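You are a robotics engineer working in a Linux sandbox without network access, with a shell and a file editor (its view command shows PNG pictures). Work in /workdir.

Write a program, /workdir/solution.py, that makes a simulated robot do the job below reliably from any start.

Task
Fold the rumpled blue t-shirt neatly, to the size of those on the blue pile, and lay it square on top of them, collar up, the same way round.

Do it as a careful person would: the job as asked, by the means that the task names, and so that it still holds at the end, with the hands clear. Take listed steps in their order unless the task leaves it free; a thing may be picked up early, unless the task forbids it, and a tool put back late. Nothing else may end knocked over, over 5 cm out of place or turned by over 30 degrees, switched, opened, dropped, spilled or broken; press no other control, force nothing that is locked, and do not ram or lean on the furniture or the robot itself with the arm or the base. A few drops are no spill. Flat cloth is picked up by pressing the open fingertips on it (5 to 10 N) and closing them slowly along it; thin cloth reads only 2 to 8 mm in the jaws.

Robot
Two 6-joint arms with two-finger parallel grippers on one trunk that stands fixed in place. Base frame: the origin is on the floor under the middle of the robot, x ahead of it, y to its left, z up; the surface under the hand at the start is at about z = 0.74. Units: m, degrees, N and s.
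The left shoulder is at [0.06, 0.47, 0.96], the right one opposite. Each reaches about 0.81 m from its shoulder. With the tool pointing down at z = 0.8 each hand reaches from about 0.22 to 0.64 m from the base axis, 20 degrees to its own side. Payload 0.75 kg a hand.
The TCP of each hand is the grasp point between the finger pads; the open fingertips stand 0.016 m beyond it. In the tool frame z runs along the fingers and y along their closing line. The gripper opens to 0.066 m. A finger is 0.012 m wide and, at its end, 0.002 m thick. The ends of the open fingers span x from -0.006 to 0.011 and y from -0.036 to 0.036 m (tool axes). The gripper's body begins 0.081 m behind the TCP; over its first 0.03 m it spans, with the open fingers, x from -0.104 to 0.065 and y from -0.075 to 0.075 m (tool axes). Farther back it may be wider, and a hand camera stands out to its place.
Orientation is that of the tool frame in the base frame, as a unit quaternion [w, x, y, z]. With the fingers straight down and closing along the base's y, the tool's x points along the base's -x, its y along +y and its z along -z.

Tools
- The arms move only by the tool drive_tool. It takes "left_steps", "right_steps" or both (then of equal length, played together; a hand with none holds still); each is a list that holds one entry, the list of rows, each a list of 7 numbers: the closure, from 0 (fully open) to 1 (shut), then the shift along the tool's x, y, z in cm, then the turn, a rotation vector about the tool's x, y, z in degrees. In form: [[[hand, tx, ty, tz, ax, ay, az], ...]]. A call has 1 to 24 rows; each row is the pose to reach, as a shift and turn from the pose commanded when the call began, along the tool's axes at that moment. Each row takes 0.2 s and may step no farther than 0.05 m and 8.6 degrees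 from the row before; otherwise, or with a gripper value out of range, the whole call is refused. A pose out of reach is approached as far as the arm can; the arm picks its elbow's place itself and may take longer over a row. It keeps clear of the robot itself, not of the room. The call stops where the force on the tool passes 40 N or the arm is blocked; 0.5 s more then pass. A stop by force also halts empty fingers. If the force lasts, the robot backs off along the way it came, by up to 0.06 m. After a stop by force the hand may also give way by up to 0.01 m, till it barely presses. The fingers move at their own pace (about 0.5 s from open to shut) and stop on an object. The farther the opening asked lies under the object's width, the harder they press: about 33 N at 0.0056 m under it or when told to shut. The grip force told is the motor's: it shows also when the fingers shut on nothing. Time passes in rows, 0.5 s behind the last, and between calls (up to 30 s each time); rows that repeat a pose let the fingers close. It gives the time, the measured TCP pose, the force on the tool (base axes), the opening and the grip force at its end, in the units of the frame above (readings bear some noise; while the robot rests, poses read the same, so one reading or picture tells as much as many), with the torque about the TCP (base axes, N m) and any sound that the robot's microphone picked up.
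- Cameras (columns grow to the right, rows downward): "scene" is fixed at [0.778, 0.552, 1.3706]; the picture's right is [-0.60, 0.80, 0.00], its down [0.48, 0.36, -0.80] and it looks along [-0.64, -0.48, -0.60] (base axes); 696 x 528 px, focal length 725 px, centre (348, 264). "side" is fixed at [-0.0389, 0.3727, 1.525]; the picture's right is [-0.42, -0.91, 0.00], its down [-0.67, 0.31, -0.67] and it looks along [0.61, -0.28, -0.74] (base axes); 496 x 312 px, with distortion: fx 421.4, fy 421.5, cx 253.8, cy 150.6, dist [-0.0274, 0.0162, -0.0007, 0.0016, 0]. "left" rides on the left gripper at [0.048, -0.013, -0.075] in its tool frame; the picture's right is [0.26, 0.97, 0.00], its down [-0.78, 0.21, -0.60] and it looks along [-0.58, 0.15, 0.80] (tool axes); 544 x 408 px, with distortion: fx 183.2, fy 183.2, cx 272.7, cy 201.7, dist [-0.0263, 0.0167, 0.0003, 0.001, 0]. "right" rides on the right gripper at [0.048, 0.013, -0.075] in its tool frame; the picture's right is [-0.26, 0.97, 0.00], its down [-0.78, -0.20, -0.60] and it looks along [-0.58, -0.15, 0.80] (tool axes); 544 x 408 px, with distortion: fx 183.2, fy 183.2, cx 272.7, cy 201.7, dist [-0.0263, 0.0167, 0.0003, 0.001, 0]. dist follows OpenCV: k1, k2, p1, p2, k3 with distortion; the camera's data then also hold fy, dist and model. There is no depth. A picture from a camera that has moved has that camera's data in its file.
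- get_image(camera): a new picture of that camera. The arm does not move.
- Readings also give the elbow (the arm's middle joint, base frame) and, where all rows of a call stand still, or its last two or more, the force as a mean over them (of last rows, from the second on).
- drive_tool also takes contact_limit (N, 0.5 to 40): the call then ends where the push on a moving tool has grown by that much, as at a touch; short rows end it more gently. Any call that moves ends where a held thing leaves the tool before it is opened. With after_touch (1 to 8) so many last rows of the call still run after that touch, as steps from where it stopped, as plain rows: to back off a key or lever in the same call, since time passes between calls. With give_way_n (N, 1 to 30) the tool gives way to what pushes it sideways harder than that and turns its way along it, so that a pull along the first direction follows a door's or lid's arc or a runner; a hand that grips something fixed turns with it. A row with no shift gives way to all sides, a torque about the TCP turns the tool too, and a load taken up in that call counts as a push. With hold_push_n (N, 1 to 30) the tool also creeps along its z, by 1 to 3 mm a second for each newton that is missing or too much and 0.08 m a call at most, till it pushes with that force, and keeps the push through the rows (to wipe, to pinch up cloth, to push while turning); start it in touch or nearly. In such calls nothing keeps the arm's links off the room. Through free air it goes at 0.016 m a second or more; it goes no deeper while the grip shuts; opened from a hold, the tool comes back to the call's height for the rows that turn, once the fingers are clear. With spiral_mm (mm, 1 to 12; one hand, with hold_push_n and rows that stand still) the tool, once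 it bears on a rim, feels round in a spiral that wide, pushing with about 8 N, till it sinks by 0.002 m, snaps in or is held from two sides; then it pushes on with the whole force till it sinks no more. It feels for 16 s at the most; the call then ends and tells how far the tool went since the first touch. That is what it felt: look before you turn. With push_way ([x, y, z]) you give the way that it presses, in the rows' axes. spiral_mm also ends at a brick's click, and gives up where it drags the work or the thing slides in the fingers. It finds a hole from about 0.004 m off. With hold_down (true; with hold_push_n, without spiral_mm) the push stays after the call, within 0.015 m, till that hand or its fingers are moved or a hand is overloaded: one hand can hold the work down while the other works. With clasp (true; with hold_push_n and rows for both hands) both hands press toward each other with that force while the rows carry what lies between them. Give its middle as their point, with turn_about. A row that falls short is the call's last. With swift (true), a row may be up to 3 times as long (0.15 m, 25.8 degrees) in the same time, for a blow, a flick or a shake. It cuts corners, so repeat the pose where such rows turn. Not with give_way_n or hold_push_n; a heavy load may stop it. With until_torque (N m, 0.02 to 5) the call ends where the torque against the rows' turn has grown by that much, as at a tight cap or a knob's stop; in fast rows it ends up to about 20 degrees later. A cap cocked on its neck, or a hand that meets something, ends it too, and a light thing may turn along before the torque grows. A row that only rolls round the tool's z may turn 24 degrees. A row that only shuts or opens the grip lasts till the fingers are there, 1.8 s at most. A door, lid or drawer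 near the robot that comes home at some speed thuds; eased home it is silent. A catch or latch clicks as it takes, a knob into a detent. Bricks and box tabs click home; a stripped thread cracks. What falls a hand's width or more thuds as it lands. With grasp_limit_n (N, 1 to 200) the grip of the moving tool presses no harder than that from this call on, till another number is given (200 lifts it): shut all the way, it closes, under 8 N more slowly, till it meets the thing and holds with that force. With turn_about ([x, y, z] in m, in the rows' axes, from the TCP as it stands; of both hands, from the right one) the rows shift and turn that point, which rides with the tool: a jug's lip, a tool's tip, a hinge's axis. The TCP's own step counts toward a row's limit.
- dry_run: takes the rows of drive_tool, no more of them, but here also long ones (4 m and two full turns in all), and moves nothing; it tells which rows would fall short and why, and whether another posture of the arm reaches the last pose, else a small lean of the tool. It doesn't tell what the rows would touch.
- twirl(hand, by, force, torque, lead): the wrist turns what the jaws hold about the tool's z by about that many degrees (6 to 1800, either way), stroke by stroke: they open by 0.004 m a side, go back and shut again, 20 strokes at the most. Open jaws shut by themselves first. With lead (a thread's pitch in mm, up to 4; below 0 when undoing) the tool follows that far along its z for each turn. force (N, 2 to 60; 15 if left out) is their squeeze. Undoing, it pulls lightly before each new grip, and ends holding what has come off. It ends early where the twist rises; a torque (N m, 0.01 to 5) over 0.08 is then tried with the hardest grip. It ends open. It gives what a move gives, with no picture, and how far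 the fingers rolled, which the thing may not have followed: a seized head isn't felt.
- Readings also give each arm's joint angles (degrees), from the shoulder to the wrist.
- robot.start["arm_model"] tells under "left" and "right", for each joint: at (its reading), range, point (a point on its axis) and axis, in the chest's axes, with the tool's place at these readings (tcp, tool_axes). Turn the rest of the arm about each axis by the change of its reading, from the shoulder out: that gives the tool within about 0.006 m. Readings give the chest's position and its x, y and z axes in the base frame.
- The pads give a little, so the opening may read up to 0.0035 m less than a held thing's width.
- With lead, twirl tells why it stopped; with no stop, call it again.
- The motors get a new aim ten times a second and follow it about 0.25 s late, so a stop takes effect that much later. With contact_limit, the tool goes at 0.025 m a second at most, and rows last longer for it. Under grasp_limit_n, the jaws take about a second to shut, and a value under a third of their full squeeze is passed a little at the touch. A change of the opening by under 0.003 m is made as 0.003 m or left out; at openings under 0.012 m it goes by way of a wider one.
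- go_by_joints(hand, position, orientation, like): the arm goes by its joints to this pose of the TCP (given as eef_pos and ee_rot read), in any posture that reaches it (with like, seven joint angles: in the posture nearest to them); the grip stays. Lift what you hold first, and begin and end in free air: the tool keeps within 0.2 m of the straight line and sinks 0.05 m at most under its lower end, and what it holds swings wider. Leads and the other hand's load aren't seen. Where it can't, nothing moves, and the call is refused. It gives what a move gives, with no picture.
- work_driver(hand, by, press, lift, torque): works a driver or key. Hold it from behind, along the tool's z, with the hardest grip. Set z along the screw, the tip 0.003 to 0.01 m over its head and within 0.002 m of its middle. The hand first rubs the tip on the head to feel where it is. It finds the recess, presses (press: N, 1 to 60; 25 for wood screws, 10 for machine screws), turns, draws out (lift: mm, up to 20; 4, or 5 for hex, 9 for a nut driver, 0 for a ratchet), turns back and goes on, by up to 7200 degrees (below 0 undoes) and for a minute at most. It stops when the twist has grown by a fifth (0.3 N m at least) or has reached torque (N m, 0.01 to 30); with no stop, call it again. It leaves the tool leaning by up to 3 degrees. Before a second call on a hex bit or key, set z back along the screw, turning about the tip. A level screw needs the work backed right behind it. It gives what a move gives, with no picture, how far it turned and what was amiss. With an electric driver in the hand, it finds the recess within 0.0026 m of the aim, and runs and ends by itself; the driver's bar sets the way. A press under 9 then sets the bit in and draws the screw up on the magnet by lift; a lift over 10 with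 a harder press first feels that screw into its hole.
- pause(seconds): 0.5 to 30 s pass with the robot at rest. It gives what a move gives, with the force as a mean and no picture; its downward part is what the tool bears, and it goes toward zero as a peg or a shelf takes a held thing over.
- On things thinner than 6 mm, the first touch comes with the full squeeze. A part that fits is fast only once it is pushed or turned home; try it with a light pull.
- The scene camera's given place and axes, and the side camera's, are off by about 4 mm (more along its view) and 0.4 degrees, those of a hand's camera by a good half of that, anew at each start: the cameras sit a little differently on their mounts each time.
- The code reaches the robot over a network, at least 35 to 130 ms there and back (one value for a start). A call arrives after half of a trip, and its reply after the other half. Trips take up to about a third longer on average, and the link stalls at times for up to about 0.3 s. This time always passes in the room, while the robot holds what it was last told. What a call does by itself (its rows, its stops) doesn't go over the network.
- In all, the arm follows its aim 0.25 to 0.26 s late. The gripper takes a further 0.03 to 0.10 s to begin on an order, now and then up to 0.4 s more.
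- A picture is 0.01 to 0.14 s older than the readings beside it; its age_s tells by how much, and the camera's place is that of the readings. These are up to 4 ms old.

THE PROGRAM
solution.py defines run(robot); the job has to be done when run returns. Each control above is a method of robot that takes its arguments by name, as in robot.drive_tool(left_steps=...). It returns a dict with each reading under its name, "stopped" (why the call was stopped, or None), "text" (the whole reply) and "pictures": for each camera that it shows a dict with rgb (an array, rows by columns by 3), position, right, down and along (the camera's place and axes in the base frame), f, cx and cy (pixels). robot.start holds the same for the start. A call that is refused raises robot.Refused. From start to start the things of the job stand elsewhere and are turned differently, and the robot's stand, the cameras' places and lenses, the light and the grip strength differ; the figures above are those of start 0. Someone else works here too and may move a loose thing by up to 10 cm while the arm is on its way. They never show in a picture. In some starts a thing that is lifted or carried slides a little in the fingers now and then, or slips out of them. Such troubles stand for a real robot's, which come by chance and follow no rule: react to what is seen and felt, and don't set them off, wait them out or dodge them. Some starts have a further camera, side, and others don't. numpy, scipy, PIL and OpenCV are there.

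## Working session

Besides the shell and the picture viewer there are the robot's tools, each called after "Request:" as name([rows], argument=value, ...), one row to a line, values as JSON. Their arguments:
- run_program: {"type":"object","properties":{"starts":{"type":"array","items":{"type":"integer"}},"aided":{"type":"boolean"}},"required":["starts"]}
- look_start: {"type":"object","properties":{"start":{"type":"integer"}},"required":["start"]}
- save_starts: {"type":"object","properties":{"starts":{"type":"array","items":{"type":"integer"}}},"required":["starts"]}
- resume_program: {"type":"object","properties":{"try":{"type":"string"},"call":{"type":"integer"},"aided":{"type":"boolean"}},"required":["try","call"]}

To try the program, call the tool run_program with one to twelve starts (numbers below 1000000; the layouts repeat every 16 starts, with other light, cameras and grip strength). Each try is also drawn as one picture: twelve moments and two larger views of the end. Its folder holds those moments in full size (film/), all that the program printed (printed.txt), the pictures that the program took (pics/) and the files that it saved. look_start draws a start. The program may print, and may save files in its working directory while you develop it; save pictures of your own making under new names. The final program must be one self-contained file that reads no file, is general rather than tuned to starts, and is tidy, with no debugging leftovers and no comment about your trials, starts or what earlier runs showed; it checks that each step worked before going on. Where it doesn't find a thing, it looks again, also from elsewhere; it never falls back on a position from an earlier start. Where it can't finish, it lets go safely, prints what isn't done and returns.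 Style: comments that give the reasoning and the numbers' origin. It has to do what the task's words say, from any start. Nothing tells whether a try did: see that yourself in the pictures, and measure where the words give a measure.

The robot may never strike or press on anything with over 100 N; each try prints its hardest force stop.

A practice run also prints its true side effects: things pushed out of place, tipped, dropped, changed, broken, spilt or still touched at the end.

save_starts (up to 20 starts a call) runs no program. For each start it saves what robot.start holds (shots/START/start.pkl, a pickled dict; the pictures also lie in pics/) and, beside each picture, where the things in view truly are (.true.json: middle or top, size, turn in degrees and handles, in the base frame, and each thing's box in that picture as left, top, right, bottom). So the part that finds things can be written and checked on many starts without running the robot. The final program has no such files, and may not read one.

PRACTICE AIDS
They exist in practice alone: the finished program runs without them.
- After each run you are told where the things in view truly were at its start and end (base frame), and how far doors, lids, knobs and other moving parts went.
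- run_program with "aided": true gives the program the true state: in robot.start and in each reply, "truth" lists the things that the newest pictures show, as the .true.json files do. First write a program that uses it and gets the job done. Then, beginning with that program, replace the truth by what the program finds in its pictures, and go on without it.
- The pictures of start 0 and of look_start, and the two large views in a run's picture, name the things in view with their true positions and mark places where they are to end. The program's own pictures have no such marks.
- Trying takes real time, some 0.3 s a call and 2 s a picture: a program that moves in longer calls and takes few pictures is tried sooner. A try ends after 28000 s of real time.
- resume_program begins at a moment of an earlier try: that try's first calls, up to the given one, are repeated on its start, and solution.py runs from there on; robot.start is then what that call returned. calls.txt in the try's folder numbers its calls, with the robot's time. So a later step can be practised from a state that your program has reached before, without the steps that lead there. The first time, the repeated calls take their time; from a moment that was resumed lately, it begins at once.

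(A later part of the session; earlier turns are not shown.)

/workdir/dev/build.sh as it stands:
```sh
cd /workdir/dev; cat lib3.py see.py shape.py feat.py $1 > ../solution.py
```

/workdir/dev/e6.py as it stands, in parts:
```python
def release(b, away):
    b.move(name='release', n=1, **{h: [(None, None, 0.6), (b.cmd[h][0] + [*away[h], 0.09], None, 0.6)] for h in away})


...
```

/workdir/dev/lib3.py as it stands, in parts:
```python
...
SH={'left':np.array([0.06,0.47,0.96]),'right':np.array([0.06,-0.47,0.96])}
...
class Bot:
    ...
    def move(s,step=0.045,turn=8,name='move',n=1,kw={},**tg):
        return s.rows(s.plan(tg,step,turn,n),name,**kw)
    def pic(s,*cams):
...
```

```bash
cd /workdir; cat dev/e6.py
```

```text
def release(b, away):
    b.move(name='release', n=1, **{h: [(None, None, 0.6), (b.cmd[h][0] + [*away[h], 0.09], None, 0.6)] for h in away})


def survey(b, table):
    views = b.look()
    if 'MOCK' not in globals():
        calibrate(views, table)
    return views


def spread_out(b, table, pile, marks, P):
    yaw, hem, lobe, cuff = marks
    x0 = table[0, -1]
    spot = hem - 0.002 * unit(yaw) - 0.006 * unit(yaw + 90)
    b.pinch(left=(spot, yaw, 0.05), right=(lobe + P['along'] * (cuff - lobe) + P['inset'] * unit(yaw + 90), yaw - 10, 0.05))
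    for _ in range(2):
        w = b.last['left_gripper_width']
        if 0.001 < w < 0.0055:
            break
        spot = spot + (0.005 if w > 0.001 else -0.005) * unit(yaw)
        release(b, {'left': [0, 0]})
        b.pinch(left=(spot, yaw, 0.05))
    pl, pr = b.pose('left')[0], b.pose('right')[0]
    yr = max(pile.side(1, 0.3)[1] + 0.115, -0.075)
    b.move(left=[(pl + [0, 0, 0.1], yaw), ([0.38, yr + 0.53, 1.05], 0), ([0.33, yr + 0.53, 1.34], 0), ([x0 - 0.03, yr + 0.57, 1.34], 0)],
           right=[(pr + [0, 0, 0.1], yaw - 10), ([0.38, yr, 1.07], 0), ([0.33, yr, 1.37], 0), ([x0 - 0.03, yr, 1.37], 0)])
    yl = yr + 0.56
    xm = 0.06 + np.sqrt(0.785 ** 2 - (yr + 0.47) ** 2)
    neck = min(x0 + 0.29, xm - 0.178)
    hc = neck + 0.04
    xr = min(xm, neck + 0.19)
    zr = 0.917 + (neck - xr + 0.247) / 0.79
    say('neck', neck, 'xr', xr, 'zr', zr)
    b.move(left=[([x0 - 0.03, yl, 1.09], 0), ([x0 + 0.18, yl, 0.90], 0), ([hc + 0.17, yl, 0.825], 0)],
           right=[([x0 - 0.03, yr, 1.12], 0), ([x0 + 0.2, yr, 0.97], 0), ([xr, yr, zr], 0)])
    b.pic('side', 'scene')
    b.move(step=0.03, left=[([hc + 0.178, yl, 0.815], 0), ([hc + 0.135, yl - 0.005, 0.80], 0), ([hc + 0.085, yl - 0.01, 0.765], 0)],
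           right=[([neck + 0.182, yr, 0.905], 0), ([neck + 0.11, yr + 0.005, 0.85], 0), ([neck + 0.025, yr + 0.01, 0.77], 0)])
    release(b, {h: [-0.02, 0] for h in SH})


def fold_near_side(b, table, S, P):
    x0 = table[0, -1]
    ur = -0.28
    while ur < -0.2 and (S.at(ur, 0.56)[0] < x0 + 0.018 or S.own[:, 0].min() > ur - 0.004):
        ur += 0.005
    grips = {'left': (-0.236, 0.012), 'right': (ur, S.top(ur) - 0.012)}
    say('spread', S.origin, S.yaw, 'far', np.polyval(S.far, [0, 0.6]), grips)
    if P['peg']:
        grips['left'] = (-0.243, 0.016)
    yaws = {'left': S.yaw + 90 * P['peg'], 'right': S.yaw}
    b.pinch(**{h: (S.at(*g), yaws[h], 0.05) for h, g in grips.items()})
    corner = S.at(np.polyval(S.far, 0.6) - 0.02, 0.61)
    pull = float(np.clip(corner[0] - 0.06 - np.sqrt(0.668 ** 2 - (corner[1] + 0.47) ** 2), 0, 0.07))
    ways = {}
    for h, (u, v) in grips.items():
        width = 0.265 if h == 'left' else 0.278
        far = np.polyval(S.far, v)
        fold = far - width
        fold = np.clip(-far, fold - 0.008, fold + 0.008)
        end = 2 * fold - u - P['slack']
        p = pull if h == 'right' else float(np.clip(S.at(u, v)[0] - 0.285, 0, pull))
        flap = fold - u
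        ways[h] = [([*S.at(a - p, v), z], yaws[h]) for a, z in
                   ((u + p, 0.765), (u + 0.005, 0.77), (fold - 0.025, 0.735 + flap), (fold + 0.4 * (end - fold), 0.745 + 0.65 * flap), (end, 0.765))]
        say('  ', h, 'fold', round(fold, 3), 'end', round(end, 3), 'pull', round(p, 3))
    b.move(step=0.03, **ways)
    release(b, {h: [0.02, 0] for h in SH})


def tuck_sleeve(b, strip):
    own = (strip.points - strip.at(0, 0)) @ np.array([strip.up, strip.left]).T
    part = own[(own[:, 0] > 0.48) & (own[:, 0] < strip.length - 0.05)]
    tip = extreme(part, unit(-65))
    say('sleeve tip', tip, strip.width / 2)
    spot = strip.at(*(tip + [-0.01, 0.006]))
    b.pinch(right=(spot, strip.angle + 90, 0.04))
    yaw = strip.angle + 90
    b.move(step=0.03, right=[([*strip.at(tip[0] - up, tip[1] + d), z], yaw) for up, d, z in ((0.01, 0.02, 0.79), (0.015, 0.11, 0.865), (0.025, 0.18, 0.82), (0.035, 0.215, 0.785))])
    release(b, {'right': [0.02, 0]})


def fold_in_half(b, table, pile, strip, P):
    x0 = table[0, -1]
    own = (strip.points - strip.at(0, 0)) @ np.array([strip.up, strip.left]).T
    grips = {}
    top = own[own[:, 0] > strip.length - 0.065]
    for h, sign in (('right', 1), ('left', -1)):
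        edge = sign * extreme(top, unit(sign * 65))[1]
        across = sign * (edge - P['in'])
        grips[h] = (top[np.abs(top[:, 1] - across) < 0.004, 0].max() - P['down'], across)
    say('strip', strip.angle, strip.width, strip.length, strip.at(0, 0), grips)
    spot = {h: strip.at(*g) for h, g in grips.items()}
    b.pinch(left=(spot['left'], -42, 0.05), right=(spot['right'], 25, 0.05))
    hang = np.mean([g[0] for g in grips.values()])
    half = np.linalg.norm(spot['left'] - spot['right']) / 2 + P['spread']
    mid = (spot['left'] + spot['right']) / 2
    yc = pile.side(1, 0.3)[1] + 0.2
    fold = x0 + (0.03 if x0 < 0.26 else 0.01)
    upper = 0.355 - (strip.length - hang)
    hem = fold + hang - upper - 0.035
    H = hang + 0.035

    def pair(x, y, z, psi, yl=None, yr=None, less=0):
        n = (half - less) * unit(psi + 90)
        return {'left': ([x + n[0], y + n[1], z], psi - 90 if yl is None else yl), 'right': ([x - n[0], y - n[1], z], psi - 90 if yr is None else yr)}

    def run(poses, **k):
        b.move(**{h: [p[h] for p in poses] for h in SH}, **k)
    psi = strip.angle + 180
    run([pair(*mid, 0.80, psi, -40, 20), pair(mid[0] - 0.01, mid[1] + 0.02, 1.0, psi, -20, 0), pair(0.445, -0.04, ZT + H - 0.06, 85, -20, -5),
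         pair(0.44, -0.04, ZT + H, 80, -20, -10)])
    run([pair(0.47, -0.02, ZT + H, 50, -45), pair(hem - 0.01, yc, ZT + H, 0)], step=0.02, turn=6)
    b.r.pause(seconds=1.0)
    b.pic('side', 'scene')
    run([pair(hem - 0.045, yc, ZT + hang - 0.03, 0), pair(fold - 0.035, yc, ZT + upper + 0.02, 0)], step=0.03)
    b.pic('side', 'scene', 'left', 'right')
    run([pair(fold - 0.035, yc, ZT + upper - 0.005, 0), pair(fold + 0.1, yc, ZT + upper - 0.08, 0, less=P['narrow']), pair(fold + upper - 0.06, yc, ZT + 0.10, 0, less=P['narrow']), pair(fold + upper, yc, ZT + 0.035, 0)], step=0.03)
    say('half: fold', fold, 'hem', hem, 'upper', upper, 'yc', yc)
    release(b, {h: [0.02, 0] for h in SH})


def carry(b, table, pile, pack, P):
    up = P['up']
    bite = {'left': 0.01, 'right': 0.014}
    gap = {'left': 0.055, 'right': 0.066}
    spot = {h: pack.side(sign, up) - sign * bite[h] * pack.left for h, sign in (('left', 1), ('right', -1))}
    say('pack', pack.angle, pack.width, pack.length, pack.at(0, 0), spot)
    b.pinch(**{h: (spot[h], pack.angle, gap[h]) for h in SH})
    own = {h: (spot[h] - pack.centre) @ np.array([pack.up, pack.left]).T - [0, sign * 0.008] for h, sign in (('left', 1), ('right', -1))}
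    goal = {h: pile.centre + [-0.005, 0.008] + own[h] @ np.array([pile.up, pile.left]) for h in SH}
    limit = lambda z: 0.06 + np.sqrt(0.803 ** 2 - (z - 0.96) ** 2 - (goal['left'][1] - 0.47) ** 2)
    top = 0.785
    for rise in np.arange(0.03, 0.26, 0.005):
        back = up - np.sqrt(up ** 2 - (rise - 0.03) ** 2)
        if goal['left'][0] - back < limit(top + rise):
            break
    say('goal', goal, 'rise', rise, 'back', back)
    poses = [lambda h: ([*spot[h], 0.80], 0), lambda h: ([*(spot[h] - 0.1 * pack.up), top + up + 0.06], 0),
             lambda h: ([*(goal[h] - (up + 0.01) * pile.up), top + up + 0.06], 0)]
    b.move(step=0.03, **{h: [p(h) for p in poses] for h in SH})
    b.pic('side', 'scene')
    way = [(up + 0.01, up + 0.005)] + [(up * (1 - np.cos(a)) + 0.01, 0.02 + up * np.sin(a) * 0.93) for a in np.radians([75, 60, 45, 30, 15]) if 0.02 + up * np.sin(a) * 0.93 > rise] + [(back, rise)]
    b.move(step=0.03, **{h: [([*(goal[h] - d * pile.up), top + z], 0) for d, z in way] for h in SH})
    b.pic('side', 'scene')
    release(b, {'left': [-0.02, 0.04]})
    b.move(step=0.02, right=([*goal['right'], top + 0.02], None))
    release(b, {'right': [0, -0.02]})


def run(robot):
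    b = Bot(robot)
    L = layout(b.truth)
    P = dict(along=0.32, inset=0.0, slack=0.045, spread=0.0, up=0.255, peg=0, tuck=0, narrow=0, down=0.008, **{'in': 0.018})
    P.update({0: dict(tuck=1), 2: dict(tuck=1, **{'in': 0.04}), 3: dict(peg=1), 4: dict(peg=1, **{'in': 0.04}),
              5: dict(tuck=1, peg=1), 6: dict(tuck=1, peg=1, **{'in': 0.04}), 7: dict(narrow=0.025), 8: {'in': 0.04, 'down': 0.015},
              9: dict(tuck=1, along=0.42), 11: dict(tuck=1, along=0.42, **{'in': 0.03}), 14: dict(tuck=1, peg=1, **{'in': 0.03}), 15: dict(tuck=1, narrow=0.025, peg=1)}.get(L, {}))
    say('layout', L, P)
    table = {}
    if 'MOCK' in globals():
        table, looks = MOCK(L)
        see = lambda: (b.look(), looks.pop(0) if len(looks) > 1 else looks[0])[1]
    else:
        see = lambda: survey(b, table)
    views = see()
    pile = find_pile(views, table)
    say('table', table, 'pile', pile.centre, pile.angle, pile.width, pile.length)
    spread_out(b, table, pile, rumpled_marks(find_shirt(views, table, pile, 0.748)), P)
    S = Spread(find_shirt(see(), table, pile, 0.745))
    if abs(S.yaw) > 20 or (S.neck - S.origin) @ S.v < 0.6:
        return
    fold_near_side(b, table, S, P)
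    strip = Oblong(find_shirt(see(), table, pile, 0.75) if 'MOCK' not in globals() else fake((0.49, 0.21), -92, 0.275, 0.66), -90)
    if P['tuck']:
        tuck_sleeve(b, strip)
    strip = Oblong(find_shirt(see(), table, pile, 0.75) if 'MOCK' not in globals() else fake((0.49, 0.21), -92, 0.275, 0.66), -90)
    fold_in_half(b, table, pile, strip, P)
    pack = Oblong(find_shirt(see(), table, pile, 0.76) if 'MOCK' not in globals() else fake((table[0, -1] + 0.21, pile.centre[1] + 0.34), 2, 0.275, 0.36), 0)
    if not (0.22 < pack.width < 0.34 and 0.28 < pack.length < 0.43):
        say('bad pack', pack.width, pack.length)
        return
    carry(b, table, pile, pack, P)
    see()
```

```bash
cd /workdir; cat dev/see.py dev/shape.py dev/feat.py
```

```text
import numpy as np, cv2
from scipy import ndimage
from scipy.optimize import least_squares
from scipy.spatial.transform import Rotation

TABLE_Z = 0.74
CELL = 0.002
GRID_X = np.arange(0.10, 1.00, CELL)
GRID_Y = np.arange(-0.64, 0.80, CELL)


def turn(rotvec_deg):
    return Rotation.from_rotvec(np.radians(rotvec_deg)).as_matrix()


class View:
    """One picture with its camera, sorted into blue, yellow and hidden pixels."""

    def __init__(self, picture, pivot=None):
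        self.rgb = cv2.GaussianBlur(picture['rgb'].astype(np.float32), (0, 0), 0.8) + 1
        self.place = np.array(picture['position'], float)
        self.axes = np.array([picture['right'], picture['down'], picture['along']], float).T
        self.lens = np.array([[picture['f'], 0, picture['cx']],
                              [0, picture.get('fy', picture['f']), picture['cy']], [0, 0, 1]], float)
        self.dist = np.array(picture.get('dist', [0] * 5), float)
        self.pivot = self.place if pivot is None else np.array(pivot, float)
        self.on_hand = pivot is not None
        self.error = np.zeros(3)
        self.sort_pixels()

    def pose(self, error=None):
        fix = turn(self.error if error is None else error)
        return self.pivot + fix @ (self.place - self.pivot), fix @ self.axes

    def rays(self, pixels):
        flat = cv2.undistortPoints(np.array(pixels, np.float64).reshape(-1, 1, 2), self.lens, self.dist)[:, 0]
        return np.c_[flat, np.ones(len(flat))]

    def on_plane(self, rays, z, error=None):
        place, axes = self.pose(error)
        way = rays @ axes.T
        return place[:2] + way[:, :2] * ((z - place[2]) / np.minimum(way[:, 2], -1e-3))[:, None]

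    def project(self, points):
        place, axes = self.pose()
        q = (np.asarray(points, float) - place) @ axes
        x, y = (q[..., i] / np.maximum(q[..., 2], 1e-6) for i in (0, 1))
        r2 = np.minimum(x * x + y * y, 5)
        k1, k2, p1, p2, k3 = self.dist
        k = 1 + r2 * (k1 + r2 * (k2 + r2 * k3))
        u = (x * k + 2 * p1 * x * y + p2 * (r2 + 2 * x * x)) * self.lens[0, 0] + self.lens[0, 2]
        v = (y * k + p1 * (r2 + 2 * y * y) + 2 * p2 * x * y) * self.lens[1, 1] + self.lens[1, 2]
        return np.where((r2 < 5)[..., None], np.stack([u, v], -1), -99).astype(np.float32)

    def sample(self, image, points):
        pixels = self.project(points)
        return cv2.remap(image.astype(np.float32), pixels[..., 0], pixels[..., 1], cv2.INTER_LINEAR)

    def sort_pixels(self):
        x, y = np.meshgrid(np.arange(0.3, 0.85, 0.01), np.arange(-0.45, 0.55, 0.01))
        seen = self.sample(self.rgb, np.stack([x, y, np.full_like(x, TABLE_Z)], -1)).reshape(-1, 3)
        seen = seen[seen.min(1) > 0.5]
        seen = seen if len(seen) else self.rgb.reshape(-1, 3)
        level = seen.min(1)
        self.white = np.median(seen[level >= 0.85 * np.percentile(level, 95)], 0)
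        red, green, blue = np.moveaxis(self.rgb / self.white, -1, 0)
        self.light = (red + green + blue) / 3
        self.blueness = (blue - red) / (blue + red)
        self.yellow = ((red - blue) / (red + blue) > 0.15) & (green > 0.6)
        self.hidden = np.zeros(red.shape, bool)
        if self.on_hand:
            dark = (blue < 0.42) & ((self.blueness < 0.22) | (blue < 0.2))
            dark = ndimage.binary_opening(dark, np.ones((5, 5)))
            u, v = np.meshgrid(np.arange(red.shape[1]), np.arange(red.shape[0]))
            side = np.abs(u - self.lens[0, 2]) / self.lens[0, 0]
            down = (v - self.lens[1, 2]) / self.lens[1, 1]
            dark &= down > np.maximum(-0.32 + 0.2 * side, 2.0 * (side - 0.95))
            self.hidden = ndimage.binary_dilation(np.maximum.accumulate(dark, 0), iterations=4)
        self.cloth = ((self.blueness > 0.15) | self.yellow) & ~self.hidden

    def table_edges(self):
        """Rays to the pixels on each straight table edge: {(axis, outward sign): rays}."""
        level = np.log(cv2.GaussianBlur(self.light, (0, 0), 1.0))
        du, dv = (cv2.Sobel(level, cv2.CV_32F, *d) / 8 for d in ((1, 0), (0, 1)))
        slope = np.hypot(du, dv)
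        taken = ndimage.binary_dilation(self.cloth, iterations=4) | self.hidden
        plain = (np.abs(self.blueness) < 0.08) & (self.light > 0.6) & ~taken
        limit = max(0.008, 3.5 * np.median(slope[plain & (self.light > 0.85)]))
        labels, _ = ndimage.label(ndimage.binary_opening(plain & (slope < limit), np.ones((3, 3))))
        x, y = np.meshgrid(np.arange(0.38, 0.8, 0.01), np.arange(-0.4, 0.5, 0.01))
        u, v = self.project(np.stack([x, y, np.full_like(x, TABLE_Z)], -1)).reshape(-1, 2).astype(int).T
        inside = (u >= 0) & (v >= 0) & (u < level.shape[1]) & (v < level.shape[0])
        votes = np.bincount(labels[v[inside], u[inside]], minlength=1)
        top = np.isin(labels, [i for i in np.nonzero(votes >= 8)[0] if i])
        v, u = np.nonzero((slope > limit) & ~taken & ndimage.binary_dilation(top, iterations=7))
        pixels = np.c_[u, v].astype(float)
        inward = np.c_[du[v, u], dv[v, u]] / slope[v, u][:, None]
        at = lambda image, step: ndimage.map_coordinates(image, (pixels + step * inward)[:, ::-1].T, order=1)
        ahead, here, behind = at(slope, 1), slope[v, u], at(slope, -1)
        keep = (here > ahead) & (here >= behind) & (np.maximum(at(top * 1.0, 5), at(top * 1.0, 8)) > 0.5)
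        pixels = pixels + inward * (0.5 * (ahead - behind) / np.maximum(2 * here - ahead - behind, 1e-9))[:, None]
        pixels, inward = pixels[keep], inward[keep]
        if len(pixels) < 30:
            return {}
        rays = self.rays(pixels)
        spot = self.on_plane(rays, TABLE_Z)
        along = self.on_plane(self.rays(pixels + inward[:, ::-1] * [1, -1]), TABLE_Z) - spot
        normal = along[:, ::-1] * [1, -1] / (np.linalg.norm(along, axis=1)[:, None] + 1e-9)
        normal *= np.sign(np.sum(normal * (spot - self.on_plane(self.rays(pixels + inward), TABLE_Z)), 1))[:, None]
        edges, rng = {}, np.random.default_rng(0)
        for axis, sign, low, high in ((0, -1, 0.1, 0.42), (0, 1, 0.72, 1.3), (1, -1, -0.95, -0.35), (1, 1, 0.45, 1.0)):
            chosen = (sign * normal[:, axis] > 0.9) & (spot[:, axis] > low) & (spot[:, axis] < high)
            if chosen.sum() < 30:
                continue
            r = rays[chosen]
            lines = np.cross(*r[rng.integers(len(r), size=(2, 300))])
            lines /= np.linalg.norm(lines[:, :2], axis=1)[:, None] + 1e-12
            near = (np.abs(lines @ r.T) * self.lens[0, 0] < 0.8) & (np.abs(lines).sum(1) > 0.5)[:, None]
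            best = near[np.argmax(near.sum(1))]
            if best.sum() >= 30:
                edges[axis, sign] = r[best]
        return edges


def calibrate(views, table):
    """Turns each view so that the table's edges come out square; refines `table` where it is empty."""
    edges = [view.table_edges() for view in views]
    sides = sorted({side for found in edges for side in found} - set(table))

    def misfit(values, index, side):
        view, rays = views[index], edges[index][side][::3]
        where = table[side] if side in table else values[3 * len(views) + sides.index(side)]
        place, axes = view.pose(values[3 * index:3 * index + 3])
        point = np.array([where, where, TABLE_Z]) - place
        line = np.cross(point, np.eye(3)[1 - side[0]]) @ axes
        return rays @ line / np.linalg.norm(line[:2]) * view.lens[0, 0]

    pairs = [(i, side) for i, found in enumerate(edges) for side in found]
    values = np.r_[np.zeros(3 * len(views)),
                   [np.median(np.concatenate([v.on_plane(e[side], TABLE_Z)[:, side[0]]
                                              for v, e in zip(views, edges) if side in e])) for side in sides]]
    spread = np.repeat([3.0 if view.on_hand else 0.1 for view in views], 3)
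    while True:
        fit = least_squares(lambda x: np.concatenate([x[:len(spread)] / spread] + [misfit(x, *p) for p in pairs]),
                            values, loss='soft_l1')
        rms = [np.sqrt(np.mean(misfit(fit.x, *p) ** 2)) for p in pairs]
        if not pairs or max(rms) < 3:
            break
        pairs.pop(int(np.argmax(rms)))
    for i, view in enumerate(views):
        view.error = fit.x[3 * i:3 * i + 3]
        view.edges = {side: (len(edges[i][side]), round(r, 1)) for (k, side), r in zip(pairs, rms) if k == i}
        view.all_edges = edges[i]
    table.update(zip(sides, fit.x[3 * len(views):]))


def mosaic(views, z, what='cloth'):
    x, y = np.meshgrid(GRID_X, GRID_Y, indexing='ij')
    points = np.stack([x, y, np.full_like(x, z)], -1)
    total, weight = 0, 1e-9
    for view in views:
        way = points - view.pose()[0]
        valid = view.sample(~view.hidden, points) > 0.99
        w = valid * (way[..., 2] ** 2 / np.sum(way ** 2, -1)) ** 3 * np.clip(ndimage.distance_transform_edt(valid) / 10, 0, 1)
        image = view.sample(getattr(view, what), points)
        w = w[..., None] if image.ndim == 3 else w
        total, weight = total + w * image, weight + w
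    return total / weight


def unit(degrees):
    return np.array([np.cos(np.radians(degrees)), np.sin(np.radians(degrees))])


def heading(vector):
    return float(np.degrees(np.arctan2(vector[1], vector[0])))


def cells(mask):
    i, j = np.nonzero(mask)
    return np.c_[GRID_X[i], GRID_Y[j]]


def outline(mask):
    contours, _ = cv2.findContours(mask.astype(np.uint8), cv2.RETR_EXTERNAL, cv2.CHAIN_APPROX_NONE)
    j, i = max(contours, key=cv2.contourArea)[:, 0].T
    return np.c_[GRID_X[i], GRID_Y[j]]


def patches(mask, least=0.02):
    labels, count = ndimage.label(ndimage.binary_fill_holes(ndimage.binary_opening(mask, iterations=2)))
    sizes = np.bincount(labels.ravel()) * CELL ** 2
    return [labels == i for i in np.argsort(-sizes) if i and sizes[i] > least]


def extreme(points, way):
    reach = points @ way
    return points[reach > reach.max() - 0.002].mean(0)


def border(points, along, out, start, end):
    """Straight line out = slope * along + offset through the outermost points between start and end."""
    a, o = points @ along, points @ out
    steps = np.arange(start, end, 0.005)
    rim = np.array([(s, o[np.abs(a - s) < 0.003].max()) for s in steps if (np.abs(a - s) < 0.003).any()])
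    i, j = np.triu_indices(len(rim), len(rim) // 3)
    slope = np.median((rim[j, 1] - rim[i, 1]) / (rim[j, 0] - rim[i, 0]))
    return np.array([slope, np.median(rim[:, 1] - slope * rim[:, 0])])


class Oblong:
    """A folded shirt's outline; `up` points to the collar, `left` to the left of that."""

    def __init__(self, mask, guess):
        self.points = outline(mask)
        self.area = mask.sum() * CELL ** 2
        angle = cv2.minAreaRect(self.points.astype(np.float32))[2]
        self.angle = guess + (angle - guess + 45) % 90 - 45
        for _ in range(2):
            self.fit()
            self.angle += np.degrees(self.left_edge[0] - self.right_edge[0]) / 2
        self.fit()

    def fit(self):
        self.up, self.left = unit(self.angle), unit(self.angle + 90)
        a, b = self.points @ self.up, self.points @ self.left
        start, end = a.min() + 0.04, a.max() - 0.06
        self.left_edge = border(self.points, self.up, self.left, start, end)
        self.right_edge = border(self.points, self.up, -self.left, start, end)
        self.foot_edge = border(self.points, self.left, -self.up, b.min() + 0.04, b.max() - 0.04)
        half = (start + end) / 2
        left, right = np.polyval(self.left_edge, half), -np.polyval(self.right_edge, half)
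        self.width, self.axis = left - right, (left + right) / 2
        self.foot = -np.polyval(self.foot_edge, self.axis)
        self.length = a.max() - self.foot
        self.centre = self.at(self.length / 2, 0)

    def at(self, up, left):
        return (self.foot + up) * self.up + (self.axis + left) * self.left

    def side(self, sign, up):
        """The point of the left (+1) or right (-1) edge that far from the foot."""
        near = self.points[np.abs(self.points @ self.up - self.foot - up) < 0.012]
        return self.at(up, sign * (near @ self.left * sign).max() - self.axis)


def on_table(table):
    x, y = np.meshgrid(GRID_X, GRID_Y, indexing='ij')
    return (x > table[0, -1] - 0.01) & (x < table[0, 1] - 0.03) & (y > table[1, -1]) & (y < table[1, 1])


def grid():
    return np.meshgrid(GRID_X, GRID_Y, indexing='ij')


def find_pile(views, table):
    mask = mosaic(views[1::2], 0.768) * on_table(table) > 0.5
    printed = mosaic(views[1::2], 0.768, 'yellow') > 0.5
    return Oblong(max(patches(mask), key=lambda p: (p & printed).sum()), 0)


def find_shirt(views, table, pile, z):
    x, y = grid()
    clear = x * pile.left[0] + y * pile.left[1] > pile.axis + pile.width / 2 + 0.012
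    return patches((mosaic(views, z) * on_table(table) > 0.5) & clear)[0]


def rumpled_marks(mask):
    rim = outline(mask)
    along = np.linalg.eigh(np.cov(cells(mask).T))[1][:, 1]
    along *= np.sign(along[1])
    far = np.array([along[1], -along[0]])
    slope = border(rim, along, far, (rim @ along).min() + 0.05, (rim @ along).max() - 0.05)[0]
    yaw = heading(far) - np.degrees(np.arctan(slope)) - 2.2
    return yaw, extreme(rim, unit(yaw + 32)), extreme(rim, unit(yaw - 123)), extreme(rim, unit(yaw - 43))


class Spread:
    """The shirt face down, far flap folded: u runs away from the robot, v from the hem to the neck."""

    def __init__(self, mask):
        self.rim = rim = outline(mask)
        self.yaw = 0
        for _ in range(3):
            u, v = unit(self.yaw), unit(self.yaw - 90)
            foot = (rim @ v).min()
            side = border(rim, v, -u, foot + 0.04, foot + 0.33)
            near = -np.polyval(side, foot)
            hem = border(rim, u, -v, near + 0.02, near + 0.24)
            self.corner = near * u - np.polyval(hem, near) * v
            self.neck = extreme(rim[(rim - self.corner) @ u < 0.25], unit(self.yaw - 100))
            self.yaw = heading(self.neck - self.corner) + 90 - np.degrees(np.arctan2(0.172, 0.666))
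        self.u, self.v = unit(self.yaw), unit(self.yaw - 90)
        self.origin = self.corner + 0.25 * self.u
        self.own = (rim - self.origin) @ np.array([self.u, self.v]).T
        self.far = border(rim - self.origin, self.v, self.u, 0.04, 0.58)

    def at(self, u, v):
        return self.origin + u * self.u + v * self.v

    def top(self, u):
        return self.own[np.abs(self.own[:, 0] - u) < 0.004, 1].max()
```

```bash
cd /workdir; cat dev/mock.py dev/mos.py dev/seq.py dev/fin.py; ls runs; ls start0/pics
```

```text
import sys,pickle,json,os,numpy as np
from scipy.spatial.transform import Rotation as Rot
class Refused(Exception): pass
class M:
    Refused=Refused
    def __init__(s,n):
        s.start=pickle.load(open(f'/workdir/shots/{n}/start.pkl','rb')); s.st={k:v for k,v in s.start.items() if k!='pictures'}
        s.truth=[x for c in ('left','right','scene') for x in json.load(open(f'/workdir/shots/{n}/pics/000_{c}.true.json'))['things']]
        s.start['truth']=s.truth; s.t=0
    def rep(s): return dict(s.st,t=round(s.t,1),stopped=None,text='',truth=s.truth)
    def drive_tool(s,**k):
        for h in('left','right'):
            if h+'_steps' not in k: continue
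            rows=np.array(k[h+'_steps'][0]); assert len(rows)<=24
            q=s.st[h+'_ee_rot']; R=Rot.from_quat([*q[1:],q[0]]); f=3 if k.get('swift') else 1
            d=np.diff(np.vstack([np.zeros(3),rows[:,1:4]]),axis=0); assert np.linalg.norm(d,axis=1).max()<=5*f,('step',h,np.linalg.norm(d,axis=1).max())
            rs=Rot.from_rotvec(np.radians(np.vstack([np.zeros(3),rows[:,4:]]))); assert np.degrees((rs[:-1].inv()*rs[1:]).magnitude()).max()<=8.6*f,('turn',h)
            s.st[h+'_eef_pos']=list(np.array(s.st[h+'_eef_pos'])+R.apply(rows[-1,1:4]/100)); q=(R*rs[-1]).as_quat(); s.st[h+'_ee_rot']=[q[3],*q[:3]]
            s.st[h+'_gripper_width']=max(0.003,0.066*(1-rows[-1,0])); n=len(rows)
        s.t+=0.2*n+0.6; return s.rep()
    def go_by_joints(s,hand,position,orientation,**k):
        s.st[hand+'_eef_pos']=position; s.st[hand+'_ee_rot']=orientation; s.t+=2; return s.rep()
    def pause(s,seconds): s.t+=seconds; return s.rep()
    def get_image(s,camera):
        if camera not in s.start['pictures']: raise Refused()
        return dict(s.rep(),pictures={camera:s.start['pictures'][camera]})
EV={}
exec(open('/workdir/dev/ev.py').read().split("if __name__")[0],EV); exec(open('/workdir/dev/shape.py').read(),EV)
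def mockdata(L):
    table={}; out=[]
    for g in EV['looks'](f'/workdir/runs/005_start{L}')[:2]:
        V=EV['views_of'](g); EV['calibrate'](V,table); out.append(V)
    return table,out
def fake(c,a,w,l):
    x,y=np.meshgrid(EV['GRID_X'],EV['GRID_Y'],indexing='ij'); d=np.stack([x-c[0],y-c[1]],-1); u=d@EV['unit'](a); v=d@EV['unit'](a+90)
    return (np.abs(v)<w/2)&(u>-l/2)&(u<l/2-0.4*np.maximum(np.abs(v)-0.075,0))
os.makedirs('/tmp/mock',exist_ok=True); os.chdir('/tmp/mock')
for n in sys.argv[1:] or [0]:
    if os.path.exists('dbg.txt'): os.remove('dbg.txt')
    g={'MOCK':mockdata,'fake':fake}; exec(compile(open('/workdir/solution.py').read(),'solution.py','exec'),g); m=M(n); g['run'](m)
    print(n,'t',round(m.t,1)); print(''.join(l for l in open('dbg.txt') if '!!' in l),end='')
exec(open('/workdir/dev/ev.py').read().split("if __name__")[0])
# mos.py run lookindex[,..] cols scale x0 x1 y0 y1 z
run=sys.argv[1]; ks=[int(k) for k in sys.argv[2].split(',')]; cols=int(sys.argv[3]); sc=float(sys.argv[4]); x0,x1,y0,y1,z=map(float,sys.argv[5:10]); ims=[]
ds=sorted([d for r in run.split(',') for d in glob.glob(f'/workdir/runs/{r}*')],key=lambda d:(d.split('/')[-1][:3],int(''.join(c for c in d.split('start')[-1].split('_')[0] if c.isdigit()))))
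if os.environ.get('S'): ds=[d for d in ds if d.split('start')[-1] in os.environ['S'].split(',')]
GRID_X=np.arange(x0,x1,CELL/sc); GRID_Y=np.arange(y0,y1,CELL/sc); CELL=CELL/sc
for d in ds:
    L=looks(d); table={}; calibrate(views_of(L[0]),table)
    for k in ks:
        if k>=len(L): continue
        V=views_of(L[k]); calibrate(V,table); im=show(mosaic(V,z,'rgb')*1.1)
        for t in (L[k][1][2].get('truth',[]) if len(L[k])>1 else []):
            for q in t.get('own_corners',[])+([t['neck']] if 'neck' in t else []): cv2.circle(im,px(q),2,(255,0,0),-1)
        cv2.putText(im,d.split('/')[-1].replace('_start',' s')+f' L{k}',(3,16),0,0.5,(255,0,0),1); ims.append(im)
sheet(ims,cols,os.environ.get('O','/workdir/dev/v.png'))
import sys,glob,cv2,numpy as np,os
# seq.py run starts width cams from to  (call-number range)
run=sys.argv[1]; w=int(sys.argv[3]); cams=sys.argv[4].split(','); lo,hi=int(sys.argv[5]),int(sys.argv[6]); rows=[]
for s in sys.argv[2].split(','):
    d=glob.glob(f'/workdir/runs/{run}*start{s}')[0]; ims=[]
    for f in sorted(glob.glob(d+'/pics/*.png')):
        n,c=os.path.basename(f)[:-4].split('_')[:2]
        if c in cams and lo<=int(n)<=hi:
            h=w*3//4; a=cv2.imread(f); k=min(w/a.shape[1],h/a.shape[0]); a=cv2.resize(a,None,fx=k,fy=k,interpolation=cv2.INTER_AREA if k<1 else cv2.INTER_CUBIC)
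            im=np.zeros((h,w,3),np.uint8); im[:a.shape[0],:a.shape[1]]=a[:h,:w]; cv2.putText(im,f's{s} {n} {c}',(3,16),0,0.5,(0,0,255),1); ims.append(im)
    rows.append(ims)
cols=int(os.environ.get('C',max(map(len,rows))))
out=[]
for r in rows:
    while len(r)%cols or not r: r.append(np.zeros((w*3//4,w,3),np.uint8))
    out+=[np.hstack(r[i:i+cols]) for i in range(0,len(r),cols)]
cv2.imwrite(os.environ.get('O','/workdir/dev/v.png'),np.vstack(out))
import sys,glob,cv2,numpy as np,os
sys.path.insert(0,'/workdir/dev')
from geo import *
# fin.py run cols res z cam index [cam index ...]: top-down of the index-th picture (python index) of that camera for each start
run=sys.argv[1]; cols=int(sys.argv[2]); res=float(sys.argv[3]); z=float(sys.argv[4]); ims=[]
xr=tuple(map(float,os.environ.get('XR','0.2,0.82').split(','))); yr=tuple(map(float,os.environ.get('YR','-0.25,0.62').split(',')))
ds=sorted([d for r in run.split(',') for d in glob.glob(f'/workdir/runs/{r}*')],key=lambda d:(d.split('/')[-1][:3],int(''.join(c for c in d.split('start')[-1].split('_')[0] if c.isdigit()))))
if os.environ.get('S'): ds=[d for d in ds if d.split('start')[-1] in os.environ['S'].split(',')]
for d in ds:
  for cam,i in zip(sys.argv[5::2],sys.argv[6::2]):
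    fs=sorted(glob.glob(f'{d}/pics/*_{cam}.png'))
    try: f=fs[int(i)]
    except IndexError: continue
    if res>0: im=top(load(f),z,res,xr,yr)[:,:,::-1].copy()
    else:
        w=int(-res); h=w*3//4; a=cv2.imread(f); s=min(w/a.shape[1],h/a.shape[0]); a=cv2.resize(a,None,fx=s,fy=s,interpolation=cv2.INTER_AREA if s<1 else cv2.INTER_CUBIC); im=np.zeros((h,w,3),np.uint8); im[:a.shape[0],:a.shape[1]]=a[:h,:w]
    cv2.putText(im,d.split('/')[-1].replace('_start',' s')+' '+os.path.basename(f)[:-4],(3,30),0,0.5,(0,0,255),1); ims.append(im)
while len(ims)%cols: ims.append(np.zeros_like(ims[0]))
cv2.imwrite(os.environ.get('O','/workdir/dev/v.png'),np.vstack([np.hstack(ims[i:i+cols]) for i in range(0,len(ims),cols)]))
002_start0
003_start2
003_start3
003_start4
003_start7
004_start0
004_start11
004_start14
004_start15
004_start2
004_start3
004_start4
004_start5
004_start6
004_start7
004_start8
004_start9
005_start0
005_start11
005_start14
005_start15
005_start2
005_start3
005_start4
005_start5
005_start6
005_start7
005_start8
005_start9
006_start0
006_start11
006_start14
006_start15
006_start2
006_start3
006_start4
006_start5
006_start6
006_start7
006_start8
006_start9
000_left.json
000_left.png
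000_right.json
000_right.png
000_scene.json
000_scene.png
000_side.json
000_side.png
```

View /workdir/start0/pics/000_scene.png

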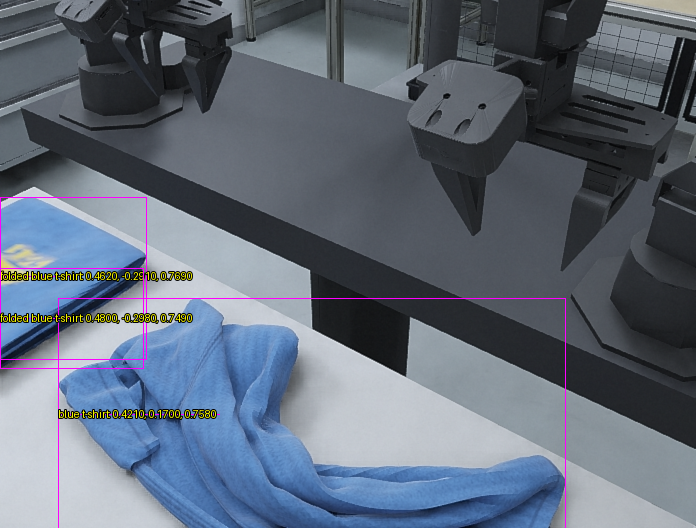

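```bash
cd /workdir; python - <<'E'
s=open('dev/e6.py').read()
s=s.replace("np.sqrt(0.803 ** 2","np.sqrt(0.793 ** 2")
s=s.replace("""    b.move(step=0.03, **{h: [([*(goal[h] - d * pile.up), top + z], 0) for d, z in way] for h in SH})
    b.pic('side', 'scene')
    release(b, {'left': [-0.02, 0.04]})""","""    b.move(step=0.03, **{h: [([*(goal[h] - d * pile.up), top + z], 0) for d, z in way] for h in SH})
    b.pic('side', 'scene')
    release(b, {'left': [-0.04, 0.05]})""")
open('dev/e6.py','w').write(s)
E
sh dev/build.sh e6.py; python dev/mock.py 2 3 4 5 14 15; grep -E "goal|pack" /tmp/mock/dbg.txt; python dev/mos.py 006 3 4 1.5 0.2 0.74 -0.28 0.36 0.755
```

```text
2 t 97.6
3 t 89.6
4 t 89.6
5 t 98.4
14 t 98.2
15 t 99.8
pack 2.0095530497554184 0.2734457607015771 0.3591780377300713 [0.273 0.041] {'left': array([0.524, 0.176]), 'right': array([ 0.532, -0.072])}
goal {'left': array([ 0.525, -0.164]), 'right': array([ 0.531, -0.397])} rise 0.06499999999999997 back 0.0024133811936982164
```

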